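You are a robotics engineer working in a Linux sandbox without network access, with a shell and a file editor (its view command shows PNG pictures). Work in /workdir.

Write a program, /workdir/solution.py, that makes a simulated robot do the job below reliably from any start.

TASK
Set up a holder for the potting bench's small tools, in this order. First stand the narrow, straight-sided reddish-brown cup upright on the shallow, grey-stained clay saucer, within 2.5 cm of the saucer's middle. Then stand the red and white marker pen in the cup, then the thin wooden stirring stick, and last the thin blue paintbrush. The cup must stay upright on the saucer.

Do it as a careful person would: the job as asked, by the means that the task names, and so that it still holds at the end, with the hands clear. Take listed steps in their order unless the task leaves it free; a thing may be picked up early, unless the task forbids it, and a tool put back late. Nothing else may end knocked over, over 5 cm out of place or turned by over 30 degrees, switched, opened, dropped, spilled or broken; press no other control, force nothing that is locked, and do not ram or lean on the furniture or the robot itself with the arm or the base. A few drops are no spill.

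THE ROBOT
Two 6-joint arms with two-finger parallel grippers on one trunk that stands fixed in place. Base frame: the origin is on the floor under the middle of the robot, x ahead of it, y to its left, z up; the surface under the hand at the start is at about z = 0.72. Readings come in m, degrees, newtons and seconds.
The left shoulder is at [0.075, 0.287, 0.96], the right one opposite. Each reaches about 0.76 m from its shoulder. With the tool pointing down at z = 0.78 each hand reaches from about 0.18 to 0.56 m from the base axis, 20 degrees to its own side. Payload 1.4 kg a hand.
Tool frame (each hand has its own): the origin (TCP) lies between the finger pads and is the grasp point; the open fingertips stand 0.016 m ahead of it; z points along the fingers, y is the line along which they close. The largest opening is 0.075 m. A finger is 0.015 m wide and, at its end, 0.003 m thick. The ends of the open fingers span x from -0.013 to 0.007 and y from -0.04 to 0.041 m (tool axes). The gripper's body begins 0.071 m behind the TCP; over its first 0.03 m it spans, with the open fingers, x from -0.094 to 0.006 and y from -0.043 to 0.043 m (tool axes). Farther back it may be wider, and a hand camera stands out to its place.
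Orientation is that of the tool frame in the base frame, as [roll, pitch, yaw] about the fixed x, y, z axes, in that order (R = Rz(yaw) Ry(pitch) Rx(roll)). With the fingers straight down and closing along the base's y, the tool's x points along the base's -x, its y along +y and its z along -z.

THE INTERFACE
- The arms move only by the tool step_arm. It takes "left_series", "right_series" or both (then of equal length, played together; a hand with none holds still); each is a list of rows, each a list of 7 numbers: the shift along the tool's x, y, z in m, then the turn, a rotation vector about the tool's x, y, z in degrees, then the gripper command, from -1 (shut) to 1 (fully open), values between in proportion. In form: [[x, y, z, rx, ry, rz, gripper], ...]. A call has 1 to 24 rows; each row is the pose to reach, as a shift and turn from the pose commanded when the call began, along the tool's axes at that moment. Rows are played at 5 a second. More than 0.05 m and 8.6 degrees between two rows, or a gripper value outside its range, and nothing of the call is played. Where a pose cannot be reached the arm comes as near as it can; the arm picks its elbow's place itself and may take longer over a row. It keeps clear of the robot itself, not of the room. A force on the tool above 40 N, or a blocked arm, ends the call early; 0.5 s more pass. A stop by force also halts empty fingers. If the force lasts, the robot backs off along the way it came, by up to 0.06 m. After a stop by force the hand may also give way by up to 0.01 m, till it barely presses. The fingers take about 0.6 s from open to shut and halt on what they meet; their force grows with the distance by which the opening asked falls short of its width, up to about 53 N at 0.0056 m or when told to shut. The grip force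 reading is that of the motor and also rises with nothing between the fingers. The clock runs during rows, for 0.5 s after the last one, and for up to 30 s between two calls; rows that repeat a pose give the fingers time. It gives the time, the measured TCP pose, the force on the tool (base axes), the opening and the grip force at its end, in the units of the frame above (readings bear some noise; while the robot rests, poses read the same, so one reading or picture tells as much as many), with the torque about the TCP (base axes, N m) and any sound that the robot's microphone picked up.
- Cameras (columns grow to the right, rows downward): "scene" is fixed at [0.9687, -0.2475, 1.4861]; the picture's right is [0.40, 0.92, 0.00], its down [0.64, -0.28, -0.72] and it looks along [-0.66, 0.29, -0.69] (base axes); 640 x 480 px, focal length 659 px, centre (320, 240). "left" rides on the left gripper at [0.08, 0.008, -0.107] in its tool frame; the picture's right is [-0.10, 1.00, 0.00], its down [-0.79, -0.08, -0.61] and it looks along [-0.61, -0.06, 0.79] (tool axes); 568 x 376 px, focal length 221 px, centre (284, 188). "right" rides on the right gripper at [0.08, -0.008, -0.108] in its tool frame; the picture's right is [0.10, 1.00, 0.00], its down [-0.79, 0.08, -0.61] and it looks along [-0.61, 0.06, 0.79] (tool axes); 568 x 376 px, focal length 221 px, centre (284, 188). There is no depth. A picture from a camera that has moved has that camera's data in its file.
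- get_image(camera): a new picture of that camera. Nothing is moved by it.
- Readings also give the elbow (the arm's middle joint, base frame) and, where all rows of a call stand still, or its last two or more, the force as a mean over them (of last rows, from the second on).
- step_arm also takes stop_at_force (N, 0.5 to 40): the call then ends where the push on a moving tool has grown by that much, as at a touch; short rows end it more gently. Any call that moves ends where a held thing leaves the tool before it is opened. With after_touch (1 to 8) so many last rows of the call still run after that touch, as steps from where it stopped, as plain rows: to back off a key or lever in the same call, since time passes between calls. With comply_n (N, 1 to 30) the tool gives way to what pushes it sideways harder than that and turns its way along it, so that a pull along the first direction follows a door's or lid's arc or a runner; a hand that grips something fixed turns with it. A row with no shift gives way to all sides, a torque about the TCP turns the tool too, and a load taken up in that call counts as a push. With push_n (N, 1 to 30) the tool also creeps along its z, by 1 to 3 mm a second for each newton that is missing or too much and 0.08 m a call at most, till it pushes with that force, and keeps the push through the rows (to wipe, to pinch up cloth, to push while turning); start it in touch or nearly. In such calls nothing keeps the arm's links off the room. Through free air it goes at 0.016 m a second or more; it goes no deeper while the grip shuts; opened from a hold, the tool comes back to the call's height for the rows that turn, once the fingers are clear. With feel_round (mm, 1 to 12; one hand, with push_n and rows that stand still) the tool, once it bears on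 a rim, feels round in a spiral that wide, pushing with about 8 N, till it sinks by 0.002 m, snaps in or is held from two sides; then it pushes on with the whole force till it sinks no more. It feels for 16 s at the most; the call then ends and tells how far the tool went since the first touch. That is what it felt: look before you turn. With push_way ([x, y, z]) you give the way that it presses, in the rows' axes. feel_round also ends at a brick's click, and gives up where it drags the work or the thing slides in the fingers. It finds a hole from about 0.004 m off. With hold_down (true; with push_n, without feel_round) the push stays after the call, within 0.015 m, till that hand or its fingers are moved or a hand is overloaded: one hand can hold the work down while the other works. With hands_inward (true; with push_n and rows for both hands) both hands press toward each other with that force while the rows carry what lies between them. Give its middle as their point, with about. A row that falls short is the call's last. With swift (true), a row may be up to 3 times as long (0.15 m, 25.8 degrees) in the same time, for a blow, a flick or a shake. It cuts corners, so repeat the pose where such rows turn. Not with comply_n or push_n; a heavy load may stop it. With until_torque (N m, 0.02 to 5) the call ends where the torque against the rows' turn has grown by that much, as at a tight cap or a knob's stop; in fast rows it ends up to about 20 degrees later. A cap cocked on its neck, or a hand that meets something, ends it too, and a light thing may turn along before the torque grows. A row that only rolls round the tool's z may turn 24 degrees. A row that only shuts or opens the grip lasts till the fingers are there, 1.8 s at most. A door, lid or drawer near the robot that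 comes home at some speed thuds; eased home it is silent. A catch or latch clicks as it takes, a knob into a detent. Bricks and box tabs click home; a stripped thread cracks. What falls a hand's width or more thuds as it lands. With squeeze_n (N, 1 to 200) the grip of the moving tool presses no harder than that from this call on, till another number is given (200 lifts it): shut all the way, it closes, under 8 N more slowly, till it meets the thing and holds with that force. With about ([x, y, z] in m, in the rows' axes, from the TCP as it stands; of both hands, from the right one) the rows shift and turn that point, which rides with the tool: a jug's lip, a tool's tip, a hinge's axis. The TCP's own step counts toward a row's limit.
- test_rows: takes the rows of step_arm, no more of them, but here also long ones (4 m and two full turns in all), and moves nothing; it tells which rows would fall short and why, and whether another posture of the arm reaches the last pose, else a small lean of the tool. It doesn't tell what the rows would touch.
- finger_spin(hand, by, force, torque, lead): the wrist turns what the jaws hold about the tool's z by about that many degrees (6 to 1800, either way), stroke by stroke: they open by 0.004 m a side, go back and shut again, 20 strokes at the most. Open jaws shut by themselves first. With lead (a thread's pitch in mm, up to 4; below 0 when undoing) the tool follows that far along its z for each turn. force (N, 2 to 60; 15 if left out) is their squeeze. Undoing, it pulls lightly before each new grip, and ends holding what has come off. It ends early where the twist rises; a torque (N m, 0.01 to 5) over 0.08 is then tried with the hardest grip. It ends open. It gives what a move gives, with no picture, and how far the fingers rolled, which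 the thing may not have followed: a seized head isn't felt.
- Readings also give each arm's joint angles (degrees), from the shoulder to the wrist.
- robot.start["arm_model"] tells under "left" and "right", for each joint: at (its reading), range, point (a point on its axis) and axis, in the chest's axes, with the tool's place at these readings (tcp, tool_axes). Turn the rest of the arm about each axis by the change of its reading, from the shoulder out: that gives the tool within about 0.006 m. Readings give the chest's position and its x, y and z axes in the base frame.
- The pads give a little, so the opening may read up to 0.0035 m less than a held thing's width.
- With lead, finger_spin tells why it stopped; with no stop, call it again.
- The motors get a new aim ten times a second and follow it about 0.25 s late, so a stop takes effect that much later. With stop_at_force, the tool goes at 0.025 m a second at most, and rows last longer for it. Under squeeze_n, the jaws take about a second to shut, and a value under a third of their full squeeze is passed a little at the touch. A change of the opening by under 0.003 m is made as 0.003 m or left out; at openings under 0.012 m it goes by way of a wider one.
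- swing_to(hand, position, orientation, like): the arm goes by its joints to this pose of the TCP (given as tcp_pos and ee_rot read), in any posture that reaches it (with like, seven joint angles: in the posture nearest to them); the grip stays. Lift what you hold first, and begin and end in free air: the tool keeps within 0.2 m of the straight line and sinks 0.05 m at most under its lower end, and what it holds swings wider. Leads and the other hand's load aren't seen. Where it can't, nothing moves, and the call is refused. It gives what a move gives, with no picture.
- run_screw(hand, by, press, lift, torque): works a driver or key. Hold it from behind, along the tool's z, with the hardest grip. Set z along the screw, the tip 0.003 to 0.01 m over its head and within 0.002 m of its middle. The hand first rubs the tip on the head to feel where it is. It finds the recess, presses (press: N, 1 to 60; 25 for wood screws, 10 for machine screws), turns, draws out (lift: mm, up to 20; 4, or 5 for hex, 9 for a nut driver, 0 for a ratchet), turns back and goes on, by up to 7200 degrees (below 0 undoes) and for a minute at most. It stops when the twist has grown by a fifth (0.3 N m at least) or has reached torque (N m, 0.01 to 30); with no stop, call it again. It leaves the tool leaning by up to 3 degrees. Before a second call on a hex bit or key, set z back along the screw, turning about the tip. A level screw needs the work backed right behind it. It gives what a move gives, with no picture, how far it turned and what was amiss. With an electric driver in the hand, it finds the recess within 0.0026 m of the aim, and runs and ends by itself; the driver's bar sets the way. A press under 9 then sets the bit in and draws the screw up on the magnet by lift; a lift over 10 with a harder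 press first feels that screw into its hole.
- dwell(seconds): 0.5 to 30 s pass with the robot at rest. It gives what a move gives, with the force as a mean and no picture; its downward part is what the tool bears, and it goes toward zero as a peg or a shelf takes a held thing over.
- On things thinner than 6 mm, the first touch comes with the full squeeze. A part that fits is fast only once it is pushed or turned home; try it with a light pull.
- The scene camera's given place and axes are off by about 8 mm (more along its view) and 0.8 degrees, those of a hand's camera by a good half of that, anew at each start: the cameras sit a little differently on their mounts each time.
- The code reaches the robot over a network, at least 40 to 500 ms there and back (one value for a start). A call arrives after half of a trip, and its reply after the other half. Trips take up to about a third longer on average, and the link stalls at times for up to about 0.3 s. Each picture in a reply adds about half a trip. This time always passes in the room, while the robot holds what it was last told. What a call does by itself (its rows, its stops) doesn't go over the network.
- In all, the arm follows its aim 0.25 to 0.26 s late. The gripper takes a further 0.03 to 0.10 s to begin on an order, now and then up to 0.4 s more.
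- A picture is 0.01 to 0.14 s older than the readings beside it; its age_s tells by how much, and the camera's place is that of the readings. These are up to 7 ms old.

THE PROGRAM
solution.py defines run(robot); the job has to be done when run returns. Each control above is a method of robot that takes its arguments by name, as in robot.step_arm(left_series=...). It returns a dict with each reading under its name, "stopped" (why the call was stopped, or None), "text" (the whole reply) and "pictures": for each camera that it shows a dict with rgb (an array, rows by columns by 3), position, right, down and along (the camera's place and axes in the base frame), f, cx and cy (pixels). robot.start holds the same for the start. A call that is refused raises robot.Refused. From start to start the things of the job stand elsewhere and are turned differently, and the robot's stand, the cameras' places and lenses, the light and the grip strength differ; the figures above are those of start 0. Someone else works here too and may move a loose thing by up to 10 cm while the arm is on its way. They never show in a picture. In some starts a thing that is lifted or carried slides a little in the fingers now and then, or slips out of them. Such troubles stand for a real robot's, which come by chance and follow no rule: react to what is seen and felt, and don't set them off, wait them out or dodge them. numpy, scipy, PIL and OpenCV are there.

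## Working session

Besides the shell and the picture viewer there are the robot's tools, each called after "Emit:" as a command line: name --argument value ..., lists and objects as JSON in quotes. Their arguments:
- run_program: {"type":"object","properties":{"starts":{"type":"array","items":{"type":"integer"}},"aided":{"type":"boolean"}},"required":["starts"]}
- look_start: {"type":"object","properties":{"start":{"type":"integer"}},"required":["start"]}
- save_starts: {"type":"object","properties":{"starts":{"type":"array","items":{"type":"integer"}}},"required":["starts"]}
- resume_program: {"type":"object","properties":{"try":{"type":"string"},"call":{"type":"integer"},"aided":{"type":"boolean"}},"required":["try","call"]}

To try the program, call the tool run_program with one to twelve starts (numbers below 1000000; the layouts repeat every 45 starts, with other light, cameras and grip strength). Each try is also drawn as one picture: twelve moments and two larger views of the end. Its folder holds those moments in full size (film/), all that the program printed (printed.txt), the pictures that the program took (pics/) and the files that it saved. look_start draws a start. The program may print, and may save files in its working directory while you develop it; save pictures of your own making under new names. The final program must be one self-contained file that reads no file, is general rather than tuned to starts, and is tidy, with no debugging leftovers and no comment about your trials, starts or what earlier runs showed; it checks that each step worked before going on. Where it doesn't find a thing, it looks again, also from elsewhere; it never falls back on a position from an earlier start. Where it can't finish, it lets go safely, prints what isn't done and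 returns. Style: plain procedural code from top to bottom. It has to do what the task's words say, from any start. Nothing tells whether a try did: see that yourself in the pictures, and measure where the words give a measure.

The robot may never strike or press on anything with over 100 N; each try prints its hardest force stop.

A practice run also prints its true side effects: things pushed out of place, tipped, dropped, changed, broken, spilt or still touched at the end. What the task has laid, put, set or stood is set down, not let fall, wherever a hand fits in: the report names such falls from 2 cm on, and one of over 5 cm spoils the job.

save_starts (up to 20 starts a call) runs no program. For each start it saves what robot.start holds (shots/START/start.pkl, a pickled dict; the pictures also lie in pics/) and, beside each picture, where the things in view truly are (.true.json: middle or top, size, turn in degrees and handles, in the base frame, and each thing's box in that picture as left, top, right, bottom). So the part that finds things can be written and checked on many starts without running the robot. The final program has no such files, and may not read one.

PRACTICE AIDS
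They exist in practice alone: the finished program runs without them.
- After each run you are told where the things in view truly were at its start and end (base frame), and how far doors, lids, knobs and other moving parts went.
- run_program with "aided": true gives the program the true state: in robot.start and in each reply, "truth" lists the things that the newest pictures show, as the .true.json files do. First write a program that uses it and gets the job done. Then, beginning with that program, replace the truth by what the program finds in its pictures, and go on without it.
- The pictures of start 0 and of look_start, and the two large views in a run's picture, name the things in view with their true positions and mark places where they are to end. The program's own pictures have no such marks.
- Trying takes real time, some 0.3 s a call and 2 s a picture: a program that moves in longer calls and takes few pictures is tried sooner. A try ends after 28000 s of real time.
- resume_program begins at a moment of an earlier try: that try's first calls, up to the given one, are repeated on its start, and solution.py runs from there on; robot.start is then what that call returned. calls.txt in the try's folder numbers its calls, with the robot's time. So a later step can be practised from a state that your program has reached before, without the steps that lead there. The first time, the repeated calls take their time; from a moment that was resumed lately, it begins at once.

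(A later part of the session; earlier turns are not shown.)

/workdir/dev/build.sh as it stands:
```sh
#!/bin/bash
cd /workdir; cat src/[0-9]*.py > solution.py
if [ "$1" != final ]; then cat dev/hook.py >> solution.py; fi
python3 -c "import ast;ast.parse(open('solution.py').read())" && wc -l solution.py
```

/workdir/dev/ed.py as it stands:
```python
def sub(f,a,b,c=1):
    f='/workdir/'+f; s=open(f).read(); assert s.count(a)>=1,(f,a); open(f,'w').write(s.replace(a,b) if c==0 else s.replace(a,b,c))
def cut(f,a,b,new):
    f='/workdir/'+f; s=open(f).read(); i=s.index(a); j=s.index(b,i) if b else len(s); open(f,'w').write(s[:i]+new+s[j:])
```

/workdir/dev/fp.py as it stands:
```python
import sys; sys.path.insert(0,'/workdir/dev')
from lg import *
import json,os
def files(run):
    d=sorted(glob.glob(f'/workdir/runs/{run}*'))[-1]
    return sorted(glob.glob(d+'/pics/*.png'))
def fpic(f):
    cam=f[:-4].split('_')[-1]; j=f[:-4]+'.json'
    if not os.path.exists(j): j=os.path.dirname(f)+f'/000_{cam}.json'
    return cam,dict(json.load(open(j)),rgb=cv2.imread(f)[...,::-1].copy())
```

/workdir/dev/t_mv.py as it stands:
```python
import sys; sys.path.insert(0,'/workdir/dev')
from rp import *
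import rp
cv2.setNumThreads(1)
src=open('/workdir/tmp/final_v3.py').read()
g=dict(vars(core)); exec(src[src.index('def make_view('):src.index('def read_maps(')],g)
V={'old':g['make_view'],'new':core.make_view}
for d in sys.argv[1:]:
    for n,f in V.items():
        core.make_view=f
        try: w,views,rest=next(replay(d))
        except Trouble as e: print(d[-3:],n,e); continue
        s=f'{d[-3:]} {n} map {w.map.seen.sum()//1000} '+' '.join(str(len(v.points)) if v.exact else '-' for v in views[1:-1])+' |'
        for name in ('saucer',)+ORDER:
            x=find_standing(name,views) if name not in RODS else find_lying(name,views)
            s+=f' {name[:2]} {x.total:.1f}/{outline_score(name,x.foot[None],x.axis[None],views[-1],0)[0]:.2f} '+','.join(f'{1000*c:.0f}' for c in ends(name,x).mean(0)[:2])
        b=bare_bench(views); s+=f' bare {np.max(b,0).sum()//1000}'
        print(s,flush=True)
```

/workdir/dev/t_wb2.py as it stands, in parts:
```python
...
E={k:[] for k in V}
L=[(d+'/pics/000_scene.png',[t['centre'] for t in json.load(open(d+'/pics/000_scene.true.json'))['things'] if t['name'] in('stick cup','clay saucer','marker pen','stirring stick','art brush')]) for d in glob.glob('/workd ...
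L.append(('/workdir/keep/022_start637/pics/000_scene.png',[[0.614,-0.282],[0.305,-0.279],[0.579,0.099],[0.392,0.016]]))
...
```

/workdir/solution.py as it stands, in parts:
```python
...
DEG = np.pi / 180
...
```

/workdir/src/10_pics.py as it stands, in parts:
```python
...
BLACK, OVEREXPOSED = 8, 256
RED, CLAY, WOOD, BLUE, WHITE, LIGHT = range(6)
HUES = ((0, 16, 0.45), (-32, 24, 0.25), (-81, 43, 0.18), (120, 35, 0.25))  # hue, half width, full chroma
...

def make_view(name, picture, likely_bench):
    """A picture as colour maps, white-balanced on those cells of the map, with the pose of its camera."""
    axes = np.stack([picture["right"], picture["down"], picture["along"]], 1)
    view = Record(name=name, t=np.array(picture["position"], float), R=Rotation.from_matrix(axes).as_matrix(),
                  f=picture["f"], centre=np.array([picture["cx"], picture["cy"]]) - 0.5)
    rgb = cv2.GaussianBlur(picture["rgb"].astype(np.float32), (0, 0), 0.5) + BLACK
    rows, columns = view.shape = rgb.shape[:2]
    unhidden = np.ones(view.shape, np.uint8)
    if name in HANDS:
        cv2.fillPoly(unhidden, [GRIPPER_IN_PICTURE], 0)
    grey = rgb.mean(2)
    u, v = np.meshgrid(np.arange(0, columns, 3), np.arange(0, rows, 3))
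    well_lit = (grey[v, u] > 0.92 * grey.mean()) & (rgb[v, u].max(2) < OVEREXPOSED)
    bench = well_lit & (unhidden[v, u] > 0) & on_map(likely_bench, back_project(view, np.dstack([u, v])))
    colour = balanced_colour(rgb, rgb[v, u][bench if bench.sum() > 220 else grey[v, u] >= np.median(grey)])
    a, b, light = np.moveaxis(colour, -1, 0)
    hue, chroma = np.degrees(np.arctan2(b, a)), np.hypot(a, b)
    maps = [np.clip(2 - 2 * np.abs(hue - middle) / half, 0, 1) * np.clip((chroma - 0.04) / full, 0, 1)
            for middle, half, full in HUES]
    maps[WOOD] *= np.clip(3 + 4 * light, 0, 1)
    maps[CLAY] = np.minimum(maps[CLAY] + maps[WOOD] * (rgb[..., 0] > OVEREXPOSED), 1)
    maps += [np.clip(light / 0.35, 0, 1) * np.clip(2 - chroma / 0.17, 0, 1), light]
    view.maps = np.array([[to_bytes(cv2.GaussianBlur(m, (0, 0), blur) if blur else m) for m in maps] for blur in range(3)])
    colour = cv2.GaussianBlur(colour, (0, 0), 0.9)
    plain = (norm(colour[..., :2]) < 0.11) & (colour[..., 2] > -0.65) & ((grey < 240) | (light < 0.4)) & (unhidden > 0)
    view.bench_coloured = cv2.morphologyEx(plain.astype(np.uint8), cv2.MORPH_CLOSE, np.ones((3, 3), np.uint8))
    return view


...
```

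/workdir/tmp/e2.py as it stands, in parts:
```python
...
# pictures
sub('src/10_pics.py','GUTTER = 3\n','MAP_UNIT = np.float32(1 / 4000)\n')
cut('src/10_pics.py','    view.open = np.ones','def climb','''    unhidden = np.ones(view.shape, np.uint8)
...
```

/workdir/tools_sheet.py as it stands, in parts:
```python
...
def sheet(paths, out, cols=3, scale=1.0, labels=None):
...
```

View /workdir/tmp/s637.png

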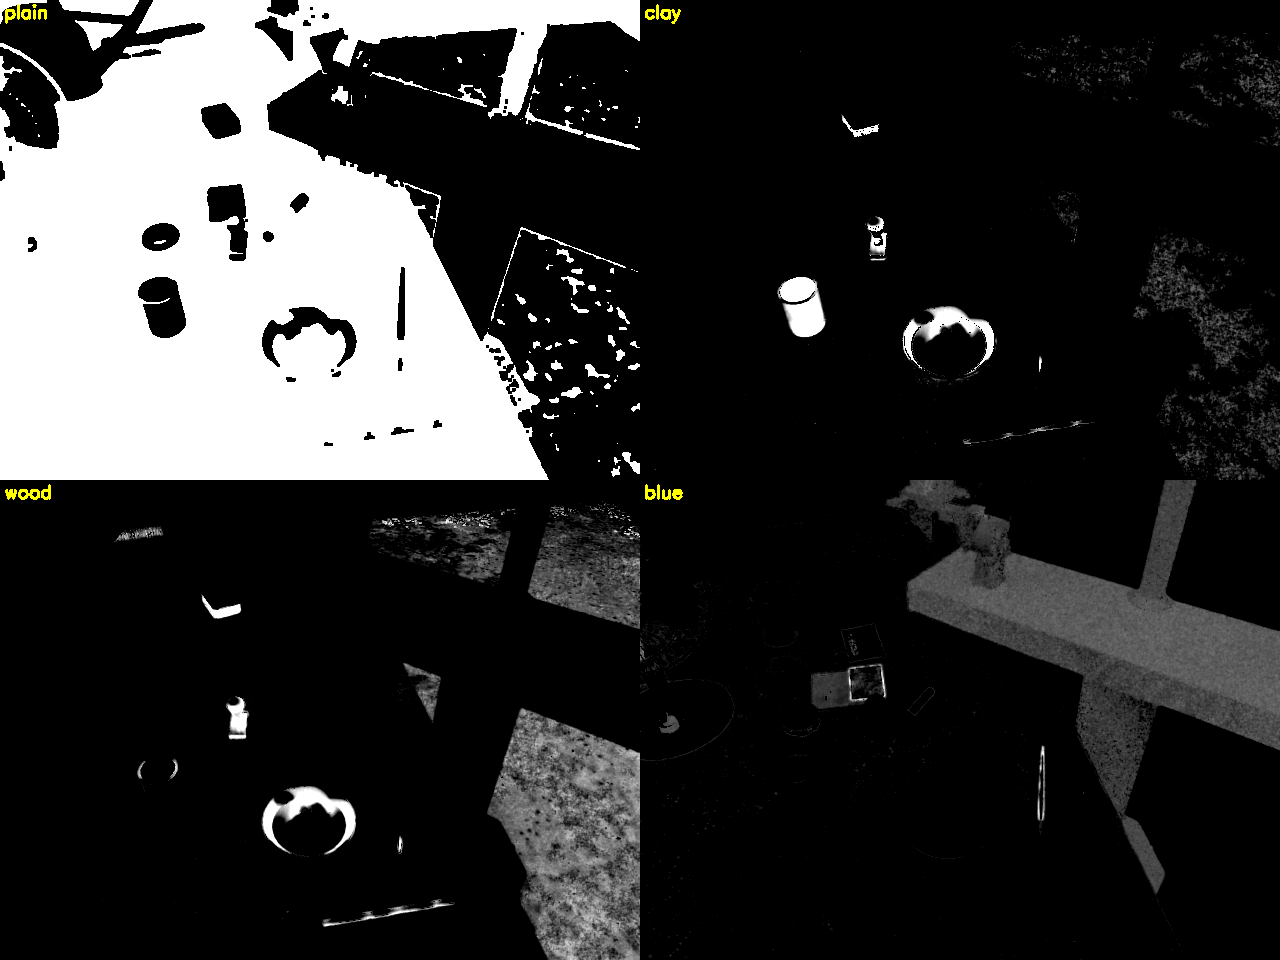

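```bash
cd /workdir && cat > tmp/e.py <<'EOF'
import sys; sys.path.insert(0,'/workdir/dev')
from ed import sub,cut
f='src/10_pics.py'
sub(f,'def make_view(','''def colour_maps(colour, overexposed):
    """How far each pixel has each of the things' colours, and its light. Overexposed, clay turns yellow and blue cyan."""
    red, blue, light = np.moveaxis(colour, -1, 0)
    restored = (np.where(overexposed[..., 0], np.maximum(red, -1.6 * blue), red),
                np.where(overexposed[..., 2], np.maximum(blue, -1.6 * red), blue))
    maps = []
    for channel, (middle, half, full) in enumerate(HUES):
        a, b = (red, blue) if channel == WOOD else restored
        off_hue = np.abs(np.arctan2(b, a) / DEG - middle) / half
        maps.append(np.clip(2 - 2 * off_hue, 0, 1) * np.clip((np.hypot(a, b) - 0.04) / full, 0, 1))
    maps[WOOD] *= np.clip(3 + 4 * light, 0, 1)
    return maps + [np.clip(light / 0.35, 0, 1) * np.clip(2 - np.hypot(red, blue) / 0.17, 0, 1), light]


def make_view(''')
cut(f,'    a, b, light = np.moveaxis(colour, -1, 0)\n    hue','    view.maps =','    maps = colour_maps(colour, rgb > OVEREXPOSED)\n')
sub(f,'((grey < 240) | (light < 0.4))','((grey < 240) | (maps[LIGHT] < 0.4))')
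EOF
python3 tmp/e.py; sed -n 38,95p src/10_pics.py
(python3 dev/t_mv.py keep/022_start637 runs/022_start63{0,2} > tmp/o1.txt & python3 dev/t_mv.py runs/022_start633 runs/018_start563 runs/017_start555 > tmp/o2.txt; wait); cat tmp/o1.txt tmp/o2.txt | grep new; dev/build.sh final; awk 'length>130' solution.py
```

```text
def on_map(values, points, order=0):
    return ndimage.map_coordinates(values, np.moveaxis(points - MAP[0, 0], -1, 0)[:2] / MAP_STEP, order=order)


def log_colour(rgb):
    """The logarithms of red over green, of blue over green and of the brightness."""
    return np.log(np.stack([rgb[..., 0] / rgb[..., 1], rgb[..., 2] / rgb[..., 1], rgb.mean(-1)], -1))


def balanced_colour(rgb, sample):
    """Log colours relative to the sample's usual one. An overexposed channel counts as no darker than the others."""
    sample = log_colour(sample)
    off_white = norm(sample[:, :2] - np.median(sample[:, :2], 0))
    red, blue, light = np.median(sample[off_white <= np.median(off_white)], 0)
    balanced = rgb / np.exp(np.float32([red, 0, blue]))
    balanced = np.where(rgb > OVEREXPOSED, balanced.max(2, keepdims=True), balanced)
    return np.dstack([log_colour(balanced)[..., :2], np.log(rgb.mean(2)) - light])


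def colour_maps(colour, overexposed):
    """How far each pixel has each of the things' colours, and its light. Overexposed, clay turns yellow and blue cyan."""
    red, blue, light = np.moveaxis(colour, -1, 0)
    restored = (np.where(overexposed[..., 0], np.maximum(red, -1.6 * blue), red),
                np.where(overexposed[..., 2], np.maximum(blue, -1.6 * red), blue))
    maps = []
    for channel, (middle, half, full) in enumerate(HUES):
        a, b = (red, blue) if channel == WOOD else restored
        off_hue = np.abs(np.arctan2(b, a) / DEG - middle) / half
        maps.append(np.clip(2 - 2 * off_hue, 0, 1) * np.clip((np.hypot(a, b) - 0.04) / full, 0, 1))
    maps[WOOD] *= np.clip(3 + 4 * light, 0, 1)
    return maps + [np.clip(light / 0.35, 0, 1) * np.clip(2 - np.hypot(red, blue) / 0.17, 0, 1), light]


def make_view(name, picture, likely_bench):
    """A picture as colour maps, white-balanced on those cells of the map, with the pose of its camera."""
    axes = np.stack([picture["right"], picture["down"], picture["along"]], 1)
    view = Record(name=name, t=np.array(picture["position"], float), R=Rotation.from_matrix(axes).as_matrix(),
                  f=picture["f"], centre=np.array([picture["cx"], picture["cy"]]) - 0.5)
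    rgb = cv2.GaussianBlur(picture["rgb"].astype(np.float32), (0, 0), 0.5) + BLACK
    rows, columns = view.shape = rgb.shape[:2]
    unhidden = np.ones(view.shape, np.uint8)
    if name in HANDS:
        cv2.fillPoly(unhidden, [GRIPPER_IN_PICTURE], 0)
    grey = rgb.mean(2)
    u, v = np.meshgrid(np.arange(0, columns, 3), np.arange(0, rows, 3))
    well_lit = (grey[v, u] > 0.92 * grey.mean()) & (rgb[v, u].max(2) < OVEREXPOSED)
    bench = well_lit & (unhidden[v, u] > 0) & on_map(likely_bench, back_project(view, np.dstack([u, v])))
    colour = balanced_colour(rgb, rgb[v, u][bench if bench.sum() > 220 else grey[v, u] >= np.median(grey)])
    maps = colour_maps(colour, rgb > OVEREXPOSED)
    view.maps = np.array([[to_bytes(cv2.GaussianBlur(m, (0, 0), blur) if blur else m) for m in maps] for blur in range(3)])
    colour = cv2.GaussianBlur(colour, (0, 0), 0.9)
    plain = (norm(colour[..., :2]) < 0.11) & (colour[..., 2] > -0.65) & ((grey < 240) | (maps[LIGHT] < 0.4)) & (unhidden > 0)
    view.bench_coloured = cv2.morphologyEx(plain.astype(np.uint8), cv2.MORPH_CLOSE, np.ones((3, 3), np.uint8))
    return view


637 new map 370 658 586 606 404 346 538 741 495 1029 685 604 663 | sa 6.3/0.50 526,-72 cu 5.8/0.61 618,-282 ma 5.9/0.56 309,-281 st 5.0/0.27 580,99 br 5.6/0.39 396,16 bare 268
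630 new map 366 938 952 781 577 337 796 834 522 957 703 594 691 | sa 7.0/0.63 546,54 cu 6.4/0.77 540,-199 ma 7.0/0.72 398,-107 st 5.5/0.65 580,170 br 4.8/0.74 265,-18 bare 279
632 new map 381 601 650 789 446 369 744 716 489 1130 655 649 512 | sa 7.3/0.54 602,-13 cu 6.4/0.70 539,-170 ma 7.1/0.72 376,-190 st 5.3/0.55 617,134 br 5.7/0.53 338,19 bare 283
633 new map 366 802 827 666 582 328 868 727 499 1115 798 693 762 | sa 6.7/0.72 536,176 cu 9.1/0.76 623,2 ma 7.1/0.69 427,-56 st 4.1/0.61 616,205 br 6.8/0.65 369,186 bare 286
563 new map 391 839 753 731 521 363 826 762 438 1176 709 652 737 | sa 7.0/0.57 501,17 cu 9.1/0.71 704,29 ma 6.7/0.60 390,-100 st 5.5/0.56 615,205 br 6.2/0.68 350,140 bare 293
555 new map 387 926 957 795 626 373 876 979 473 1081 817 644 644 | sa 7.1/0.69 527,34 cu 6.8/0.74 653,-196 ma 5.5/0.67 300,-228 st 5.3/0.70 580,170 br 6.0/0.68 317,-5 bare 294
1498 solution.py
```

Emit:
run_program --starts '[637,2062,2058,41,39,13,2094,2089]'

```text
start 637: the program ran to its end; ended at 771 s after 290 calls; force stops 0; side effects: none; picture: runs/030_start637/film.png
truly, at the start (base frame, m): stick cup middle [0.614, -0.282, 0.76], turned 179.0 degrees; clay saucer middle [0.524, -0.071, 0.73], turned 146.0 degrees; marker pen middle [0.305, -0.279, 0.729], turned -174.0 degrees; stirring stick middle [0.579, 0.099, 0.724], turned -135.0 degrees; art brush middle [0.392, 0.016, 0.725], turned 27.0 degrees; rubber stamp middle [0.421, -0.301, 0.759], turned -144.0 degrees; ink pad middle [0.368, -0.424, 0.728], turned -135.0 degrees; dial middle [0.513, -0.392, 0.768], turned to 0.0 degrees (shut 0.0, open 355.0); kitchen timer middle [0.513, -0.392, 0.737], turned -135.0 degrees; index card middle [0.233, -0.509, 0.721], turned -128.0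 degrees
truly, at the end (base frame, m): stick cup middle [0.526, -0.07, 0.765], turned -114.0 degrees; clay saucer middle [0.524, -0.071, 0.73], turned 146.0 degrees; marker pen middle [0.536, -0.077, 0.796], turned 152.0 degrees; stirring stick middle [0.506, -0.055, 0.811], turned -2.0 degrees; art brush middle [0.542, -0.097, 0.832], turned -34.0 degrees; ink pad middle [0.368, -0.424, 0.728], turned -135.0 degrees; rubber stamp middle [0.421, -0.301, 0.759], turned -144.0 degrees; index card middle [0.233, -0.509, 0.721], turned -128.0 degrees; dial middle [0.513, -0.392, 0.768], turned to 0.0 degrees (shut 0.0, open 355.0); sponge middle [0.12, -0.615, 0.736]; kitchen timer middle [0.513, -0.392, 0.737], turned -135.0 degrees
truly, parts that move: dial turns from 0 (shut) to 355 (open) degrees: 0 at the start, 0 to 0 on the way, 0 at the end; bench scale tare button slides from 0 (shut) to 2 (open) mm: -0 at the start, -0 to -0 on the way, -0 at the end; desk fan vanes turns from 0 (shut) to 180 (open) degrees: 0 at the start, 0 to 0 on the way, 0 at the end; desk fan speed dial turns from 0 (shut) to 120 (open) degrees: 0 at the start, 0 to 0 on the way, 0 at the end; printer print key slides from 0 (shut) to 4 (open) mm: -0 at the start, -0 to -0 on the way, -0 at the end; printer power key slides from 0 (shut) to 4 (open) mm: -0 at the start, -0 to -0 on the way, -0 at the end; thermostat dial turns from 0 (shut) to 180 (open) degrees: 0 at the start, 0 to 0 on the way, 0 at the end
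Interrupted: the stick has moved.
Interrupted: the stick has moved.
Interrupted: the stick has moved.
The cup stands on the saucer with the three tools in it.

start 2062: the program ran to its end; ended at 742 s after 273 calls; force stops 0; side effects: none; picture: runs/030_start2062/film.png
truly, at the start (base frame, m): stick cup middle [0.506, -0.55, 0.76], turned 115.0 degrees; clay saucer middle [0.462, -0.278, 0.73], turned 163.0 degrees; marker pen middle [0.277, -0.373, 0.729], turned 66.0 degrees; stirring stick middle [0.58, -0.29, 0.724], turned -180.0 degrees; art brush middle [0.236, -0.153, 0.725], turned -159.0 degrees; dial middle [0.185, -0.59, 0.768], turned to 0.0 degrees (shut 0.0, open 355.0); desk fan vanes middle [0.126, -0.821, 0.985], turned to 0.0 degrees (shut 0.0, open 180.0); rubber stamp middle [0.185, -0.46, 0.759], turned 171.0 degrees; kitchen timer middle [0.185, -0.59, 0.737], turned -180.0 degrees; ink pad middle [0.06, -0.51, 0.728], turned -180.0 degrees; desk fan middle [0.085, -0.831, 0.919], turned 104.0 degrees; desk fan speed dial middle [0.153, -0.814, 0.767], turned to 0.0 degrees (shut 0.0, open 120.0); mixing beaker middle [-0.15, -0.65, 0.775], turned -180.0 degrees
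truly, at the end (base frame, m): stick cup middle [0.466, -0.274, 0.765], turned -147.0 degrees; clay saucer middle [0.462, -0.278, 0.73], turned 163.0 degrees; marker pen middle [0.47, -0.287, 0.795], turned -81.0 degrees; stirring stick middle [0.458, -0.297, 0.812], turned -136.0 degrees; art brush middle [0.47, -0.285, 0.838], turned -114.0 degrees; rubber stamp middle [0.185, -0.46, 0.759], turned 171.0 degrees; ink pad middle [0.06, -0.51, 0.728], turned -180.0 degrees; dial middle [0.185, -0.59, 0.768], turned to 0.0 degrees (shut 0.0, open 355.0); kitchen timer middle [0.185, -0.59, 0.737], turned -180.0 degrees; index card middle [-0.095, -0.475, 0.721], turned -173.0 degrees
truly, parts that move: dial turns from 0 (shut) to 355 (open) degrees: 0 at the start, 0 to 0 on the way, 0 at the end; desk fan vanes turns from 0 (shut) to 180 (open) degrees: 0 at the start, 0 to 0 on the way, 0 at the end; desk fan speed dial turns from 0 (shut) to 120 (open) degrees: 0 at the start, 0 to 0 on the way, 0 at the end; bench scale tare button slides from 0 (shut) to 2 (open) mm: -0 at the start, -0 to -0 on the way, -0 at the end; thermostat dial turns from 0 (shut) to 180 (open) degrees: 0 at the start, 0 to 0 on the way, 0 at the end; printer power key slides from 0 (shut) to 4 (open) mm: -0 at the start, -0 to -0 on the way, -0 at the end; propagator vent slides from 0 (shut) to 45 (open) mm: 0 at the start, 0 to 0 on the way, 0 at the end; plant mister trigger turns from 0 (shut) to 20 (open) degrees: -0 at the start, -0 to -0 on the way, -0 at the end
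Interrupted: the cup has moved.
The cup stands on the saucer with the three tools in it.

start 2058: the program ran to its end; ended at 623 s after 249 calls; force stops 0; side effects: none; picture: runs/030_start2058/film.png
truly, at the start (base frame, m): stick cup middle [0.714, -0.13, 0.76], turned 100.0 degrees; clay saucer middle [0.523, -0.058, 0.73], turned 143.0 degrees; marker pen middle [0.33, -0.24, 0.729], turned -134.0 degrees; stirring stick middle [0.615, 0.135, 0.724], turned -135.0 degrees; art brush middle [0.284, -0.051, 0.725], turned 179.0 degrees; rubber stamp middle [0.456, -0.265, 0.759], turned -144.0 degrees; ink pad middle [0.403, -0.389, 0.728], turned -135.0 degrees; dial middle [0.548, -0.357, 0.768], turned to 0.0 degrees (shut 0.0, open 355.0); index card middle [0.269, -0.474, 0.721], turned -128.0 degrees; kitchen timer middle [0.548, -0.357, 0.737], turned -135.0 degrees
truly, at the end (base frame, m): stick cup middle [0.528, -0.059, 0.765], turned 131.0 degrees; clay saucer middle [0.523, -0.058, 0.73], turned 143.0 degrees; marker pen middle [0.54, -0.064, 0.796], turned 167.0 degrees; stirring stick middle [0.504, -0.062, 0.812], turned -25.0 degrees; art brush middle [0.507, -0.051, 0.835], turned 130.0 degrees; index card middle [0.269, -0.474, 0.721], turned -128.0 degrees; ink pad middle [0.403, -0.389, 0.728], turned -135.0 degrees; rubber stamp middle [0.456, -0.265, 0.759], turned -144.0 degrees; sponge middle [0.156, -0.58, 0.736]; dial middle [0.548, -0.357, 0.768], turned to 0.0 degrees (shut 0.0, open 355.0); mixing beaker middle [0.354, -0.636, 0.775], turned -135.0 degrees; kitchen timer middle [0.548, -0.357, 0.737], turned -135.0 degrees
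truly, parts that move: dial turns from 0 (shut) to 355 (open) degrees: 0 at the start, 0 to 0 on the way, 0 at the end; bench scale tare button slides from 0 (shut) to 2 (open) mm: -0 at the start, -0 to -0 on the way, -0 at the end; desk fan vanes turns from 0 (shut) to 180 (open) degrees: 0 at the start, 0 to 0 on the way, 0 at the end; desk fan speed dial turns from 0 (shut) to 120 (open) degrees: 0 at the start, 0 to 0 on the way, 0 at the end; thermostat dial turns from 0 (shut) to 180 (open) degrees: 0 at the start, 0 to 0 on the way, 0 at the end; printer print key slides from 0 (shut) to 4 (open) mm: -0 at the start, -0 to -0 on the way, -0 at the end; propagator vent slides from 0 (shut) to 45 (open) mm: 0 at the start, 0 to 0 on the way, 0 at the end; printer power key slides from 0 (shut) to 4 (open) mm: -0 at the start, -0 to -0 on the way, -0 at the end
Interrupted: the brush has moved.
The cup stands on the saucer with the three tools in it.

start 41: the program ran to its end; ended at 751 s after 277 calls; force stops 0; side effects: none; picture: runs/030_start41/film.png
truly, at the start (base frame, m): stick cup middle [0.684, -0.057, 0.76], turned -31.0 degrees; clay saucer middle [0.493, 0.121, 0.73], turned 111.0 degrees; marker pen middle [0.313, -0.211, 0.729], turned 131.0 degrees; stirring stick middle [0.615, 0.135, 0.724], turned -135.0 degrees; art brush middle [0.37, -0.098, 0.725], turned -12.0 degrees; rubber stamp middle [0.456, -0.265, 0.759], turned -144.0 degrees; ink pad middle [0.403, -0.389, 0.728], turned -135.0 degrees; dial middle [0.548, -0.357, 0.768], turned to 0.0 degrees (shut 0.0, open 355.0); kitchen timer middle [0.548, -0.357, 0.737], turned -135.0 degrees; index card middle [0.269, -0.474, 0.721], turned -128.0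 degrees
truly, at the end (base frame, m): stick cup middle [0.493, 0.111, 0.765], turned 14.0 degrees; clay saucer middle [0.493, 0.121, 0.73], turned 111.0 degrees; marker pen middle [0.5, 0.12, 0.793], turned -140.0 degrees; stirring stick middle [0.5, 0.133, 0.817], turned 122.0 degrees; art brush middle [0.488, 0.116, 0.838], turned 114.0 degrees; index card middle [0.269, -0.474, 0.721], turned -128.0 degrees; ink pad middle [0.403, -0.389, 0.728], turned -135.0 degrees; rubber stamp middle [0.456, -0.265, 0.759], turned -144.0 degrees; sponge middle [0.156, -0.58, 0.736]; dial middle [0.548, -0.357, 0.768], turned to 0.0 degrees (shut 0.0, open 355.0); mixing beaker middle [0.354, -0.636, 0.775], turned -135.0 degrees; kitchen timer middle [0.548, -0.357, 0.737], turned -135.0 degrees
truly, parts that move: dial turns from 0 (shut) to 355 (open) degrees: 0 at the start, 0 to 0 on the way, 0 at the end; desk fan vanes turns from 0 (shut) to 180 (open) degrees: 0 at the start, 0 to 0 on the way, 0 at the end; bench scale tare button slides from 0 (shut) to 2 (open) mm: -0 at the start, -0 to -0 on the way, -0 at the end; thermostat dial turns from 0 (shut) to 180 (open) degrees: 0 at the start, 0 to 0 on the way, 0 at the end
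Interrupted: the marker has moved.
Interrupted: there is no room for the left hand.
Interrupted: the stick is not to be seen where it should be.
The cup stands on the saucer with the three tools in it.

start 39: the program ran to its end; ended at 677 s after 261 calls; force stops 0; side effects: none; picture: runs/030_start39/film.png
truly, at the start (base frame, m): stick cup middle [0.687, -0.123, 0.76], turned -10.0 degrees; clay saucer middle [0.617, 0.08, 0.73], turned -46.0 degrees; marker pen middle [0.354, -0.141, 0.729], turned 32.0 degrees; stirring stick middle [0.615, 0.205, 0.724], turned -135.0 degrees; art brush middle [0.434, 0.013, 0.725], turned 153.0 degrees; rubber stamp middle [0.456, -0.194, 0.759], turned -144.0 degrees; ink pad middle [0.403, -0.318, 0.728], turned -135.0 degrees; dial middle [0.548, -0.286, 0.768], turned to 0.0 degrees (shut 0.0, open 355.0); kitchen timer middle [0.548, -0.286, 0.737], turned -135.0 degrees; index card middle [0.269, -0.403, 0.721], turned -128.0 degrees
truly, at the end (base frame, m): stick cup middle [0.617, 0.084, 0.765], turned 9.0 degrees; clay saucer middle [0.617, 0.08, 0.73], turned -45.0 degrees; marker pen middle [0.629, 0.077, 0.796], turned -35.0 degrees; stirring stick middle [0.593, 0.081, 0.811], turned -5.0 degrees; art brush middle [0.632, 0.114, 0.828], turned 55.0 degrees; index card middle [0.269, -0.403, 0.721], turned -128.0 degrees; ink pad middle [0.403, -0.318, 0.728], turned -135.0 degrees; sponge middle [0.156, -0.509, 0.736]; rubber stamp middle [0.456, -0.194, 0.759], turned -144.0 degrees; mixing beaker middle [0.354, -0.566, 0.775], turned -135.0 degrees; dial middle [0.548, -0.286, 0.768], turned to 0.0 degrees (shut 0.0, open 355.0); kitchen timer middle [0.548, -0.286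, 0.737], turned -135.0 degrees
truly, parts that move: dial turns from 0 (shut) to 355 (open) degrees: 0 at the start, 0 to 0 on the way, 0 at the end; desk fan vanes turns from 0 (shut) to 180 (open) degrees: 0 at the start, 0 to 0 on the way, 0 at the end; desk fan speed dial turns from 0 (shut) to 120 (open) degrees: 0 at the start, 0 to 0 on the way, 0 at the end; bench scale tare button slides from 0 (shut) to 2 (open) mm: -0 at the start, -0 to -0 on the way, -0 at the end; thermostat dial turns from 0 (shut) to 180 (open) degrees: 0 at the start, 0 to 0 on the way, 0 at the end; printer power key slides from 0 (shut) to 4 (open) mm: -0 at the start, -0 to -0 on the way, -0 at the end; printer print key slides from 0 (shut) to 4 (open) mm: -0 at the start, -0 to -0 on the way, -0 at the end
Interrupted: the right arm stopped: stopped in row 7 (right hand): the held thing left the tool; the commanded pose is now the measured one.
Interrupted: the brush is not to be seen where it should be.
The cup stands on the saucer with the three tools in it.

start 13: the program ran to its end; ended at 1033 s after 321 calls; force stops 0; side effects: none; picture: runs/030_start13/film.png
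truly, at the start (base frame, m): stick cup middle [0.702, -0.013, 0.76], turned -122.0 degrees; clay saucer middle [0.516, 0.092, 0.73], turned -139.0 degrees; marker pen middle [0.336, -0.047, 0.729], turned -123.0 degrees; stirring stick middle [0.615, 0.206, 0.724], turned -135.0 degrees; art brush middle [0.307, 0.007, 0.725], turned -133.0 degrees; mixing beaker middle [0.354, -0.566, 0.775], turned -135.0 degrees; index card middle [0.269, -0.403, 0.721], turned -128.0 degrees; sponge middle [0.156, -0.509, 0.736]; ink pad middle [0.403, -0.318, 0.728], turned -135.0 degrees; dial middle [0.548, -0.286, 0.768], turned to 0.0 degrees (shut 0.0, open 355.0); rubber stamp middle [0.456, -0.194, 0.759], turned -144.0 degrees; desk fan vanes middle [0.67, -0.492, 0.985], turned to 0.0 degrees (shut 0.0, open 180.0); kitchen timer middle [0.548, -0.286, 0.737], turned -135.0 degrees; desk fan middle [0.648, -0.527, 0.919], turned 149.0 degrees
truly, at the end (base frame, m): stick cup middle [0.521, 0.093, 0.765], turned -100.0 degrees; clay saucer middle [0.516, 0.092, 0.73], turned -139.0 degrees; marker pen middle [0.531, 0.089, 0.794], turned -44.0 degrees; stirring stick middle [0.516, 0.111, 0.813], turned 47.0 degrees; art brush middle [0.534, 0.124, 0.829], turned 48.0 degrees; index card middle [0.269, -0.403, 0.721], turned -128.0 degrees; ink pad middle [0.403, -0.318, 0.728], turned -135.0 degrees; sponge middle [0.156, -0.509, 0.736]; rubber stamp middle [0.456, -0.194, 0.759], turned -144.0 degrees; mixing beaker middle [0.354, -0.566, 0.775], turned -135.0 degrees; dial middle [0.548, -0.286, 0.768], turned to 0.0 degrees (shut 0.0, open 355.0); kitchen timer middle [0.548, -0.286, 0.737], turned -135.0 degrees
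truly, parts that move: dial turns from 0 (shut) to 355 (open) degrees: 0 at the start, 0 to 0 on the way, 0 at the end; desk fan vanes turns from 0 (shut) to 180 (open) degrees: 0 at the start, 0 to 0 on the way, 0 at the end; desk fan speed dial turns from 0 (shut) to 120 (open) degrees: 0 at the start, 0 to 0 on the way, 0 at the end; bench scale tare button slides from 0 (shut) to 2 (open) mm: -0 at the start, -0 to -0 on the way, -0 at the end; thermostat dial turns from 0 (shut) to 180 (open) degrees: 0 at the start, 0 to 0 on the way, 0 at the end
Interrupted: the right arm stopped: stopped in row 7 (right hand): the held thing left the tool; the commanded pose is now the measured one.
Interrupted: the left arm stopped: stopped in row 9 (left hand): the held thing left the tool; the commanded pose is now the measured one.
Interrupted: the stick has moved.
The cup stands on the saucer with the three tools in it.

start 2094: the program ran to its end; ended at 599 s after 232 calls; force stops 0; side effects: none; picture: runs/030_start2094/film.png
truly, at the start (base frame, m): stick cup middle [0.667, -0.012, 0.76], turned 122.0 degrees; clay saucer middle [0.549, 0.082, 0.73], turned 121.0 degrees; marker pen middle [0.433, -0.114, 0.729], turned 19.0 degrees; stirring stick middle [0.615, 0.206, 0.724], turned -135.0 degrees; art brush middle [0.345, 0.011, 0.725], turned 105.0 degrees; mixing beaker middle [0.354, -0.566, 0.775], turned -135.0 degrees; index card middle [0.269, -0.403, 0.721], turned -128.0 degrees; sponge middle [0.156, -0.509, 0.736]; ink pad middle [0.403, -0.318, 0.728], turned -135.0 degrees; dial middle [0.548, -0.286, 0.768], turned to 0.0 degrees (shut 0.0, open 355.0); desk fan vanes middle [0.67, -0.492, 0.985], turned to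 0.0 degrees (shut 0.0, open 180.0); rubber stamp middle [0.456, -0.194, 0.759], turned -144.0 degrees; kitchen timer middle [0.548, -0.286, 0.737], turned -135.0 degrees; desk fan middle [0.648, -0.527, 0.919], turned 149.0 degrees
truly, at the end (base frame, m): stick cup middle [0.553, 0.081, 0.765], turned 135.0 degrees; clay saucer middle [0.549, 0.082, 0.73], turned 121.0 degrees; marker pen middle [0.554, 0.068, 0.796], turned 74.0 degrees; stirring stick middle [0.576, 0.084, 0.811], turned 10.0 degrees; art brush middle [0.562, 0.114, 0.828], turned 62.0 degrees; index card middle [0.269, -0.403, 0.721], turned -128.0 degrees; ink pad middle [0.403, -0.318, 0.728], turned -135.0 degrees; sponge middle [0.156, -0.509, 0.736]; rubber stamp middle [0.456, -0.194, 0.759], turned -144.0 degrees; mixing beaker middle [0.354, -0.566, 0.775], turned -135.0 degrees; dial middle [0.548, -0.286, 0.768], turned to 0.0 degrees (shut 0.0, open 355.0); kitchen timer middle [0.548, -0.286, 0.737], turned -135.0 degrees
truly, parts that move: dial turns from 0 (shut) to 355 (open) degrees: 0 at the start, 0 to 0 on the way, 0 at the end; desk fan vanes turns from 0 (shut) to 180 (open) degrees: 0 at the start, 0 to 0 on the way, 0 at the end; bench scale tare button slides from 0 (shut) to 2 (open) mm: -0 at the start, -0 to -0 on the way, -0 at the end; desk fan speed dial turns from 0 (shut) to 120 (open) degrees: 0 at the start, 0 to 0 on the way, 0 at the end; thermostat dial turns from 0 (shut) to 180 (open) degrees: 0 at the start, 0 to 0 on the way, 0 at the end
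Interrupted: the marker is not to be seen where it should be.
The cup stands on the saucer with the three tools in it.

start 2089: the program ran to its end; ended at 491 s after 188 calls; force stops 0; side effects: none; picture: runs/030_start2089/film.png
truly, at the start (base frame, m): stick cup middle [0.701, -0.025, 0.76], turned -68.0 degrees; clay saucer middle [0.513, -0.05, 0.73], turned -38.0 degrees; marker pen middle [0.418, -0.17, 0.729], turned 12.0 degrees; stirring stick middle [0.615, 0.135, 0.724], turned -135.0 degrees; art brush middle [0.349, -0.001, 0.725], turned 53.0 degrees; rubber stamp middle [0.456, -0.265, 0.759], turned -144.0 degrees; ink pad middle [0.403, -0.389, 0.728], turned -135.0 degrees; dial middle [0.548, -0.357, 0.768], turned to 0.0 degrees (shut 0.0, open 355.0); kitchen timer middle [0.548, -0.357, 0.737], turned -135.0 degrees; index card middle [0.269, -0.474, 0.721], turned -128.0 degrees
truly, at the end (base frame, m): stick cup middle [0.513, -0.048, 0.765], turned -79.0 degrees; clay saucer middle [0.513, -0.05, 0.73], turned -38.0 degrees; marker pen middle [0.526, -0.052, 0.796], turned 163.0 degrees; stirring stick middle [0.49, -0.055, 0.811], turned -24.0 degrees; art brush middle [0.505, -0.03, 0.835], turned 97.0 degrees; index card middle [0.269, -0.474, 0.721], turned -128.0 degrees; ink pad middle [0.403, -0.389, 0.728], turned -135.0 degrees; rubber stamp middle [0.456, -0.265, 0.759], turned -144.0 degrees; sponge middle [0.156, -0.58, 0.736]; dial middle [0.548, -0.357, 0.768], turned to 0.0 degrees (shut 0.0, open 355.0); mixing beaker middle [0.354, -0.636, 0.775], turned -135.0 degrees; kitchen timer middle [0.548, -0.357, 0.737], turned -135.0 degrees
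truly, parts that move: dial turns from 0 (shut) to 355 (open) degrees: 0 at the start, 0 to 0 on the way, 0 at the end; bench scale tare button slides from 0 (shut) to 2 (open) mm: -0 at the start, -0 to -0 on the way, -0 at the end; desk fan vanes turns from 0 (shut) to 180 (open) degrees: 0 at the start, 0 to 0 on the way, 0 at the end; desk fan speed dial turns from 0 (shut) to 120 (open) degrees: 0 at the start, 0 to 0 on the way, 0 at the end; thermostat dial turns from 0 (shut) to 180 (open) degrees: 0 at the start, 0 to 0 on the way, 0 at the end; plant mister trigger turns from 0 (shut) to 20 (open) degrees: -0 at the start, -0 to -0 on the way, -0 at the end
The cup stands on the saucer with the three tools in it.
```

```bash
cd /workdir && cp solution.py tmp/final_v4.py && cat dev/seq.py && for s in 637 2062 2058 41 39 13 2094; do echo $s $(ls runs/030_start$s/pics/*.png | sed 's/.*\///; s/_scene.png/s/; s/_left.png/l/; s/_right.png/r/' | tail -n +18 | tr '\n' ' '); done; cat runs/01[678]_*/printed.txt | grep Interrupted | cut -c1-60 | sort | uniq -c | sort -rn | head -20
```

```text
import sys; sys.path.insert(0,'/workdir/dev')
from fp import *
def crop(f,size=320,box=(120,120,440,440)):
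    im=cv2.imread(f)
    if 'scene' in f: im=im[box[1]:box[3],box[0]:box[2]]
    else: im=im[0:376,96:472]
    return cv2.resize(im,(size,size),interpolation=cv2.INTER_CUBIC)
if __name__=='__main__':
    d=sys.argv[1]; names=sys.argv[2].split()
    full={'s':'scene','l':'left','r':'right'}
    box=eval(sys.argv[3]) if len(sys.argv)>3 else (120,120,440,440)
    sheet([crop(f'{d}/pics/{n[:-1]}_{full[n[-1]]}.png',300,box) for n in names],'/workdir/tmp/a.png',6,1,names)
637 046r 047s 049r 050s 055s 056r 063s 064l 065r 068s 069l 070r 072s 073l 074r 080s 081l 086s 087s 089l 091l 094l 096l 098l 102l 106r 108r 110r 113r 115r 118r 121s 124r 125s 127r 128s 132s 133r 139r 140s 142s 143s 145l 147l 149l 152l 155l 158r 161r 163r 165r 167r 171r 173s 176r 177s 180r 181s 185s 186r 192s 193l 194r 197s 198l 199r 201s 202l 203r 207s 208l 212s 213s 215l 217l 219l 221l 225l 228r 230r 232r 234r 238r 240s 243l 244s 246l 247s 251s 252l 257s 258r 259l 262s 263r 264l 266s 267r 268l 272s 273r 277s 280l 281s 283l 284s 288s 289l 295s 296r 297l 302s 303r 304l 306s 307r 308l 312s 313r 318s
2062 046r 047s 049r 050s 055s 056r 064s 065l 066r 069s 070l 071r 073s 074l 075r 081s 082l 088s 091r 092s 094r 095s 099s 100r 109s 110l 111r 114s 115l 116r 118s 119l 120r 124s 125l 131s 134r 135s 137r 138s 142s 143r 151s 152l 153r 156s 157l 158r 160s 161l 162r 166s 167l 173s 175r 176s 178r 179s 183s 184r 193r 194s 196s 198r 199s 201r 202s 206s 207r 213s 214l 215r 226r 227s 229s 231l 233l 235l 237l 239l 243r 245r 247r 249r 251r 254r 256s 259r 260s 262r 263s 268s 269r 276s 277l 278r 281s 282l 283r 285s 286l 287r 291s 292l 298s
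2058 047r 048s 050r 051s 056s 057r 061s 062l 063r 066s 067l 068r 070s 071l 072r 078s 079l 083s 086r 087s 089r 090s 094s 095r 102s 103l 104r 107s 108l 109r 111s 112l 113r 117s 118l 122s 125l 126s 128l 129s 133s 134l 142s 143r 144l 147s 148r 149l 154s 155r 156l 158s 159r 160l 164s 165r 171s 173r 174s 176r 177s 181s 182r 189r 190s 192s 193s 195l 197l 199l 201l 203l 207l 210r 212r 214r 217r 220r 222s 225r 226s 230r 231s 235s 236r 238s 239r 244s 245l 246r 251s 252l 253r 255s 256l 257r 261s 262l 269s
41 047r 048s 050r 051s 056s 057r 062s 063l 064r 071s 072l 073r 075s 076l 077r 083s 084l 091s 095r 096s 100s 102l 104l 107l 109l 113l 116r 118r 121r 123r 126r 129s 132r 133s 135r 136s 140s 141r 147s 148l 149r 152s 153l 154r 156s 157l 158r 162s 163l 167s 168s 170l 172l 174l 176l 180l 183r 185r 187r 190r 192r 195r 197s 202l 203s 205l 206s 210s 211l 216s 217r 218l 221s 222r 223l 225s 226r 227l 231s 232r 236s 237s 239l 241l 243l 245l 247l 250l 254r 256r 258r 260r 262r 266r 268s 271r 272s 274r 275s 279s 280r 285s 286l 287r 290s 291l 292r 294s 295l 296r 300s 301l 305s
39 048r 049s 051r 052s 057s 058r 063s 064l 065r 068s 069l 070r 072s 073l 074r 080s 081l 087s 090r 091s 093r 094s 103s 105l 107l 110l 112l 115r 118r 120r 123r 125r 127r 129s 132r 133s 135r 136s 140s 141r 147s 148l 149r 153s 154l 155r 157s 158l 159r 163s 164l 168s 170l 171s 173l 174s 178s 179l 187s 188r 189l 192s 193r 194l 197s 198r 199l 201s 202r 203l 207s 208r 213s 216r 217s 219r 220s 224s 225r 230s 231l 232r 235s 236l 237r 239s 240l 241r 243s 244l 245r 249s 250l 254s 255s 257l 259l 261l 263l 265l 269l 272r 274r 276r 278r 280r 284r 286s
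13 051r 053s 059r 060s 071s 073l 075l 078l 081l 083l 087l 090r 093r 095r 097r 100r 103r 106s 110r 111s 113r 114s 118s 119r 122s 123l 124r 128s 129l 130r 132s 133l 134r 139s 140l 144s 146l 147s 152l 153s 161s 163l 165l 167l 169l 172l 175l 178r 181r 183r 185r 188r 191s 195l 196s 198l 199s 203s 204l 210s 211r 212l 215s 216r 217l 219s 220r 221l 225s 226r 231s 233l 234s 237s 239l 241l 243l 245l 247l 251l 254r 256r 258r 260r 264r 268r 270s 273l 274s 277l 278s 282s 283l 290s 291r 292l 295s 296r 297l 299s 300r 301l 305s 306r 311s 314l 315s 317l 318s 322s 323l 329s 330r 331l 336s 337r 338l 340s 341r 342l 346s 347r 351s
2094 048r 049s 052r 053s 058s 059r 064s 065l 066r 070s 071l 072r 074s 075l 076r 082s 083l 089s 092r 093s 096s 098l 100l 103l 105l 107l 111l 114r 117r 119r 121r 125r 127s 132l 133s 138l 139s 143s 144l 151s 152r 153l 156s 157r 158l 160s 161r 162l 166s 167r 173s 175l 176s 178l 179s 183s 184l 191s 192r 193l 196s 197r 198l 200s 201r 202l 206s 207r 213s 216r 217s 220r 221s 225s 226r 232s 233l 234r 238s 239l 240r 242s 243l 244r 248s 249l 254s
      6 Interrupted: the brush is not to be seen where it should be.
      5 Interrupted: the cup is nowhere to be seen.
      4 Interrupted: the cup is not to be seen where it should be.
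      4 Interrupted: the cup has moved.
      4 Interrupted: the cup cannot be made out in the hand.
      3 Interrupted: the stick has moved.
      3 Interrupted: the right arm stopped: stopped in row 10 (right
      3 Interrupted: the left arm stopped: stopped in row 10 (left h
      3 Interrupted: the brush has moved.
      2 Interrupted: the right arm stopped: stopped in row 8 (right 
      2 Interrupted: the marker has moved.
      1 Interrupted: the step with the cup has not worked.
      1 Interrupted: the right arm stopped: stopped in row 9 (right 
      1 Interrupted: the marker is not to be seen where it should be
      1 Interrupted: the left arm stopped: stopped in row 9 (left ha
      1 Interrupted: the left arm stopped: stopped in row 11 (left h
      1 Interrupted: the cup cannot be brought to the saucer as it i
      1 Interrupted: something is in the way of the left hand.
```

```bash
cd /workdir && cat > tmp/v.py <<'EOF'
import sys; sys.path.insert(0,'/workdir/dev')
from fp import *
full={'s':'scene','l':'left','r':'right'}
L=[x.split(':') for x in sys.argv[1:]]
sheet([cv2.resize(cv2.imread(sorted(glob.glob(f'/workdir/runs/*_start{s}'))[-1]+f'/pics/{n[:-1]}_{full[n[-1]]}.png'),(520,370),interpolation=cv2.INTER_AREA) for s,n in L],'/workdir/tmp/v.png',3,1,sys.argv[1:])
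EOF
python3 tmp/v.py 2062:213s 2062:214l 2062:215r 41:091s 41:096s 41:167s 2094:089s 2094:093s 2094:092r
```

```text
(no output)
```

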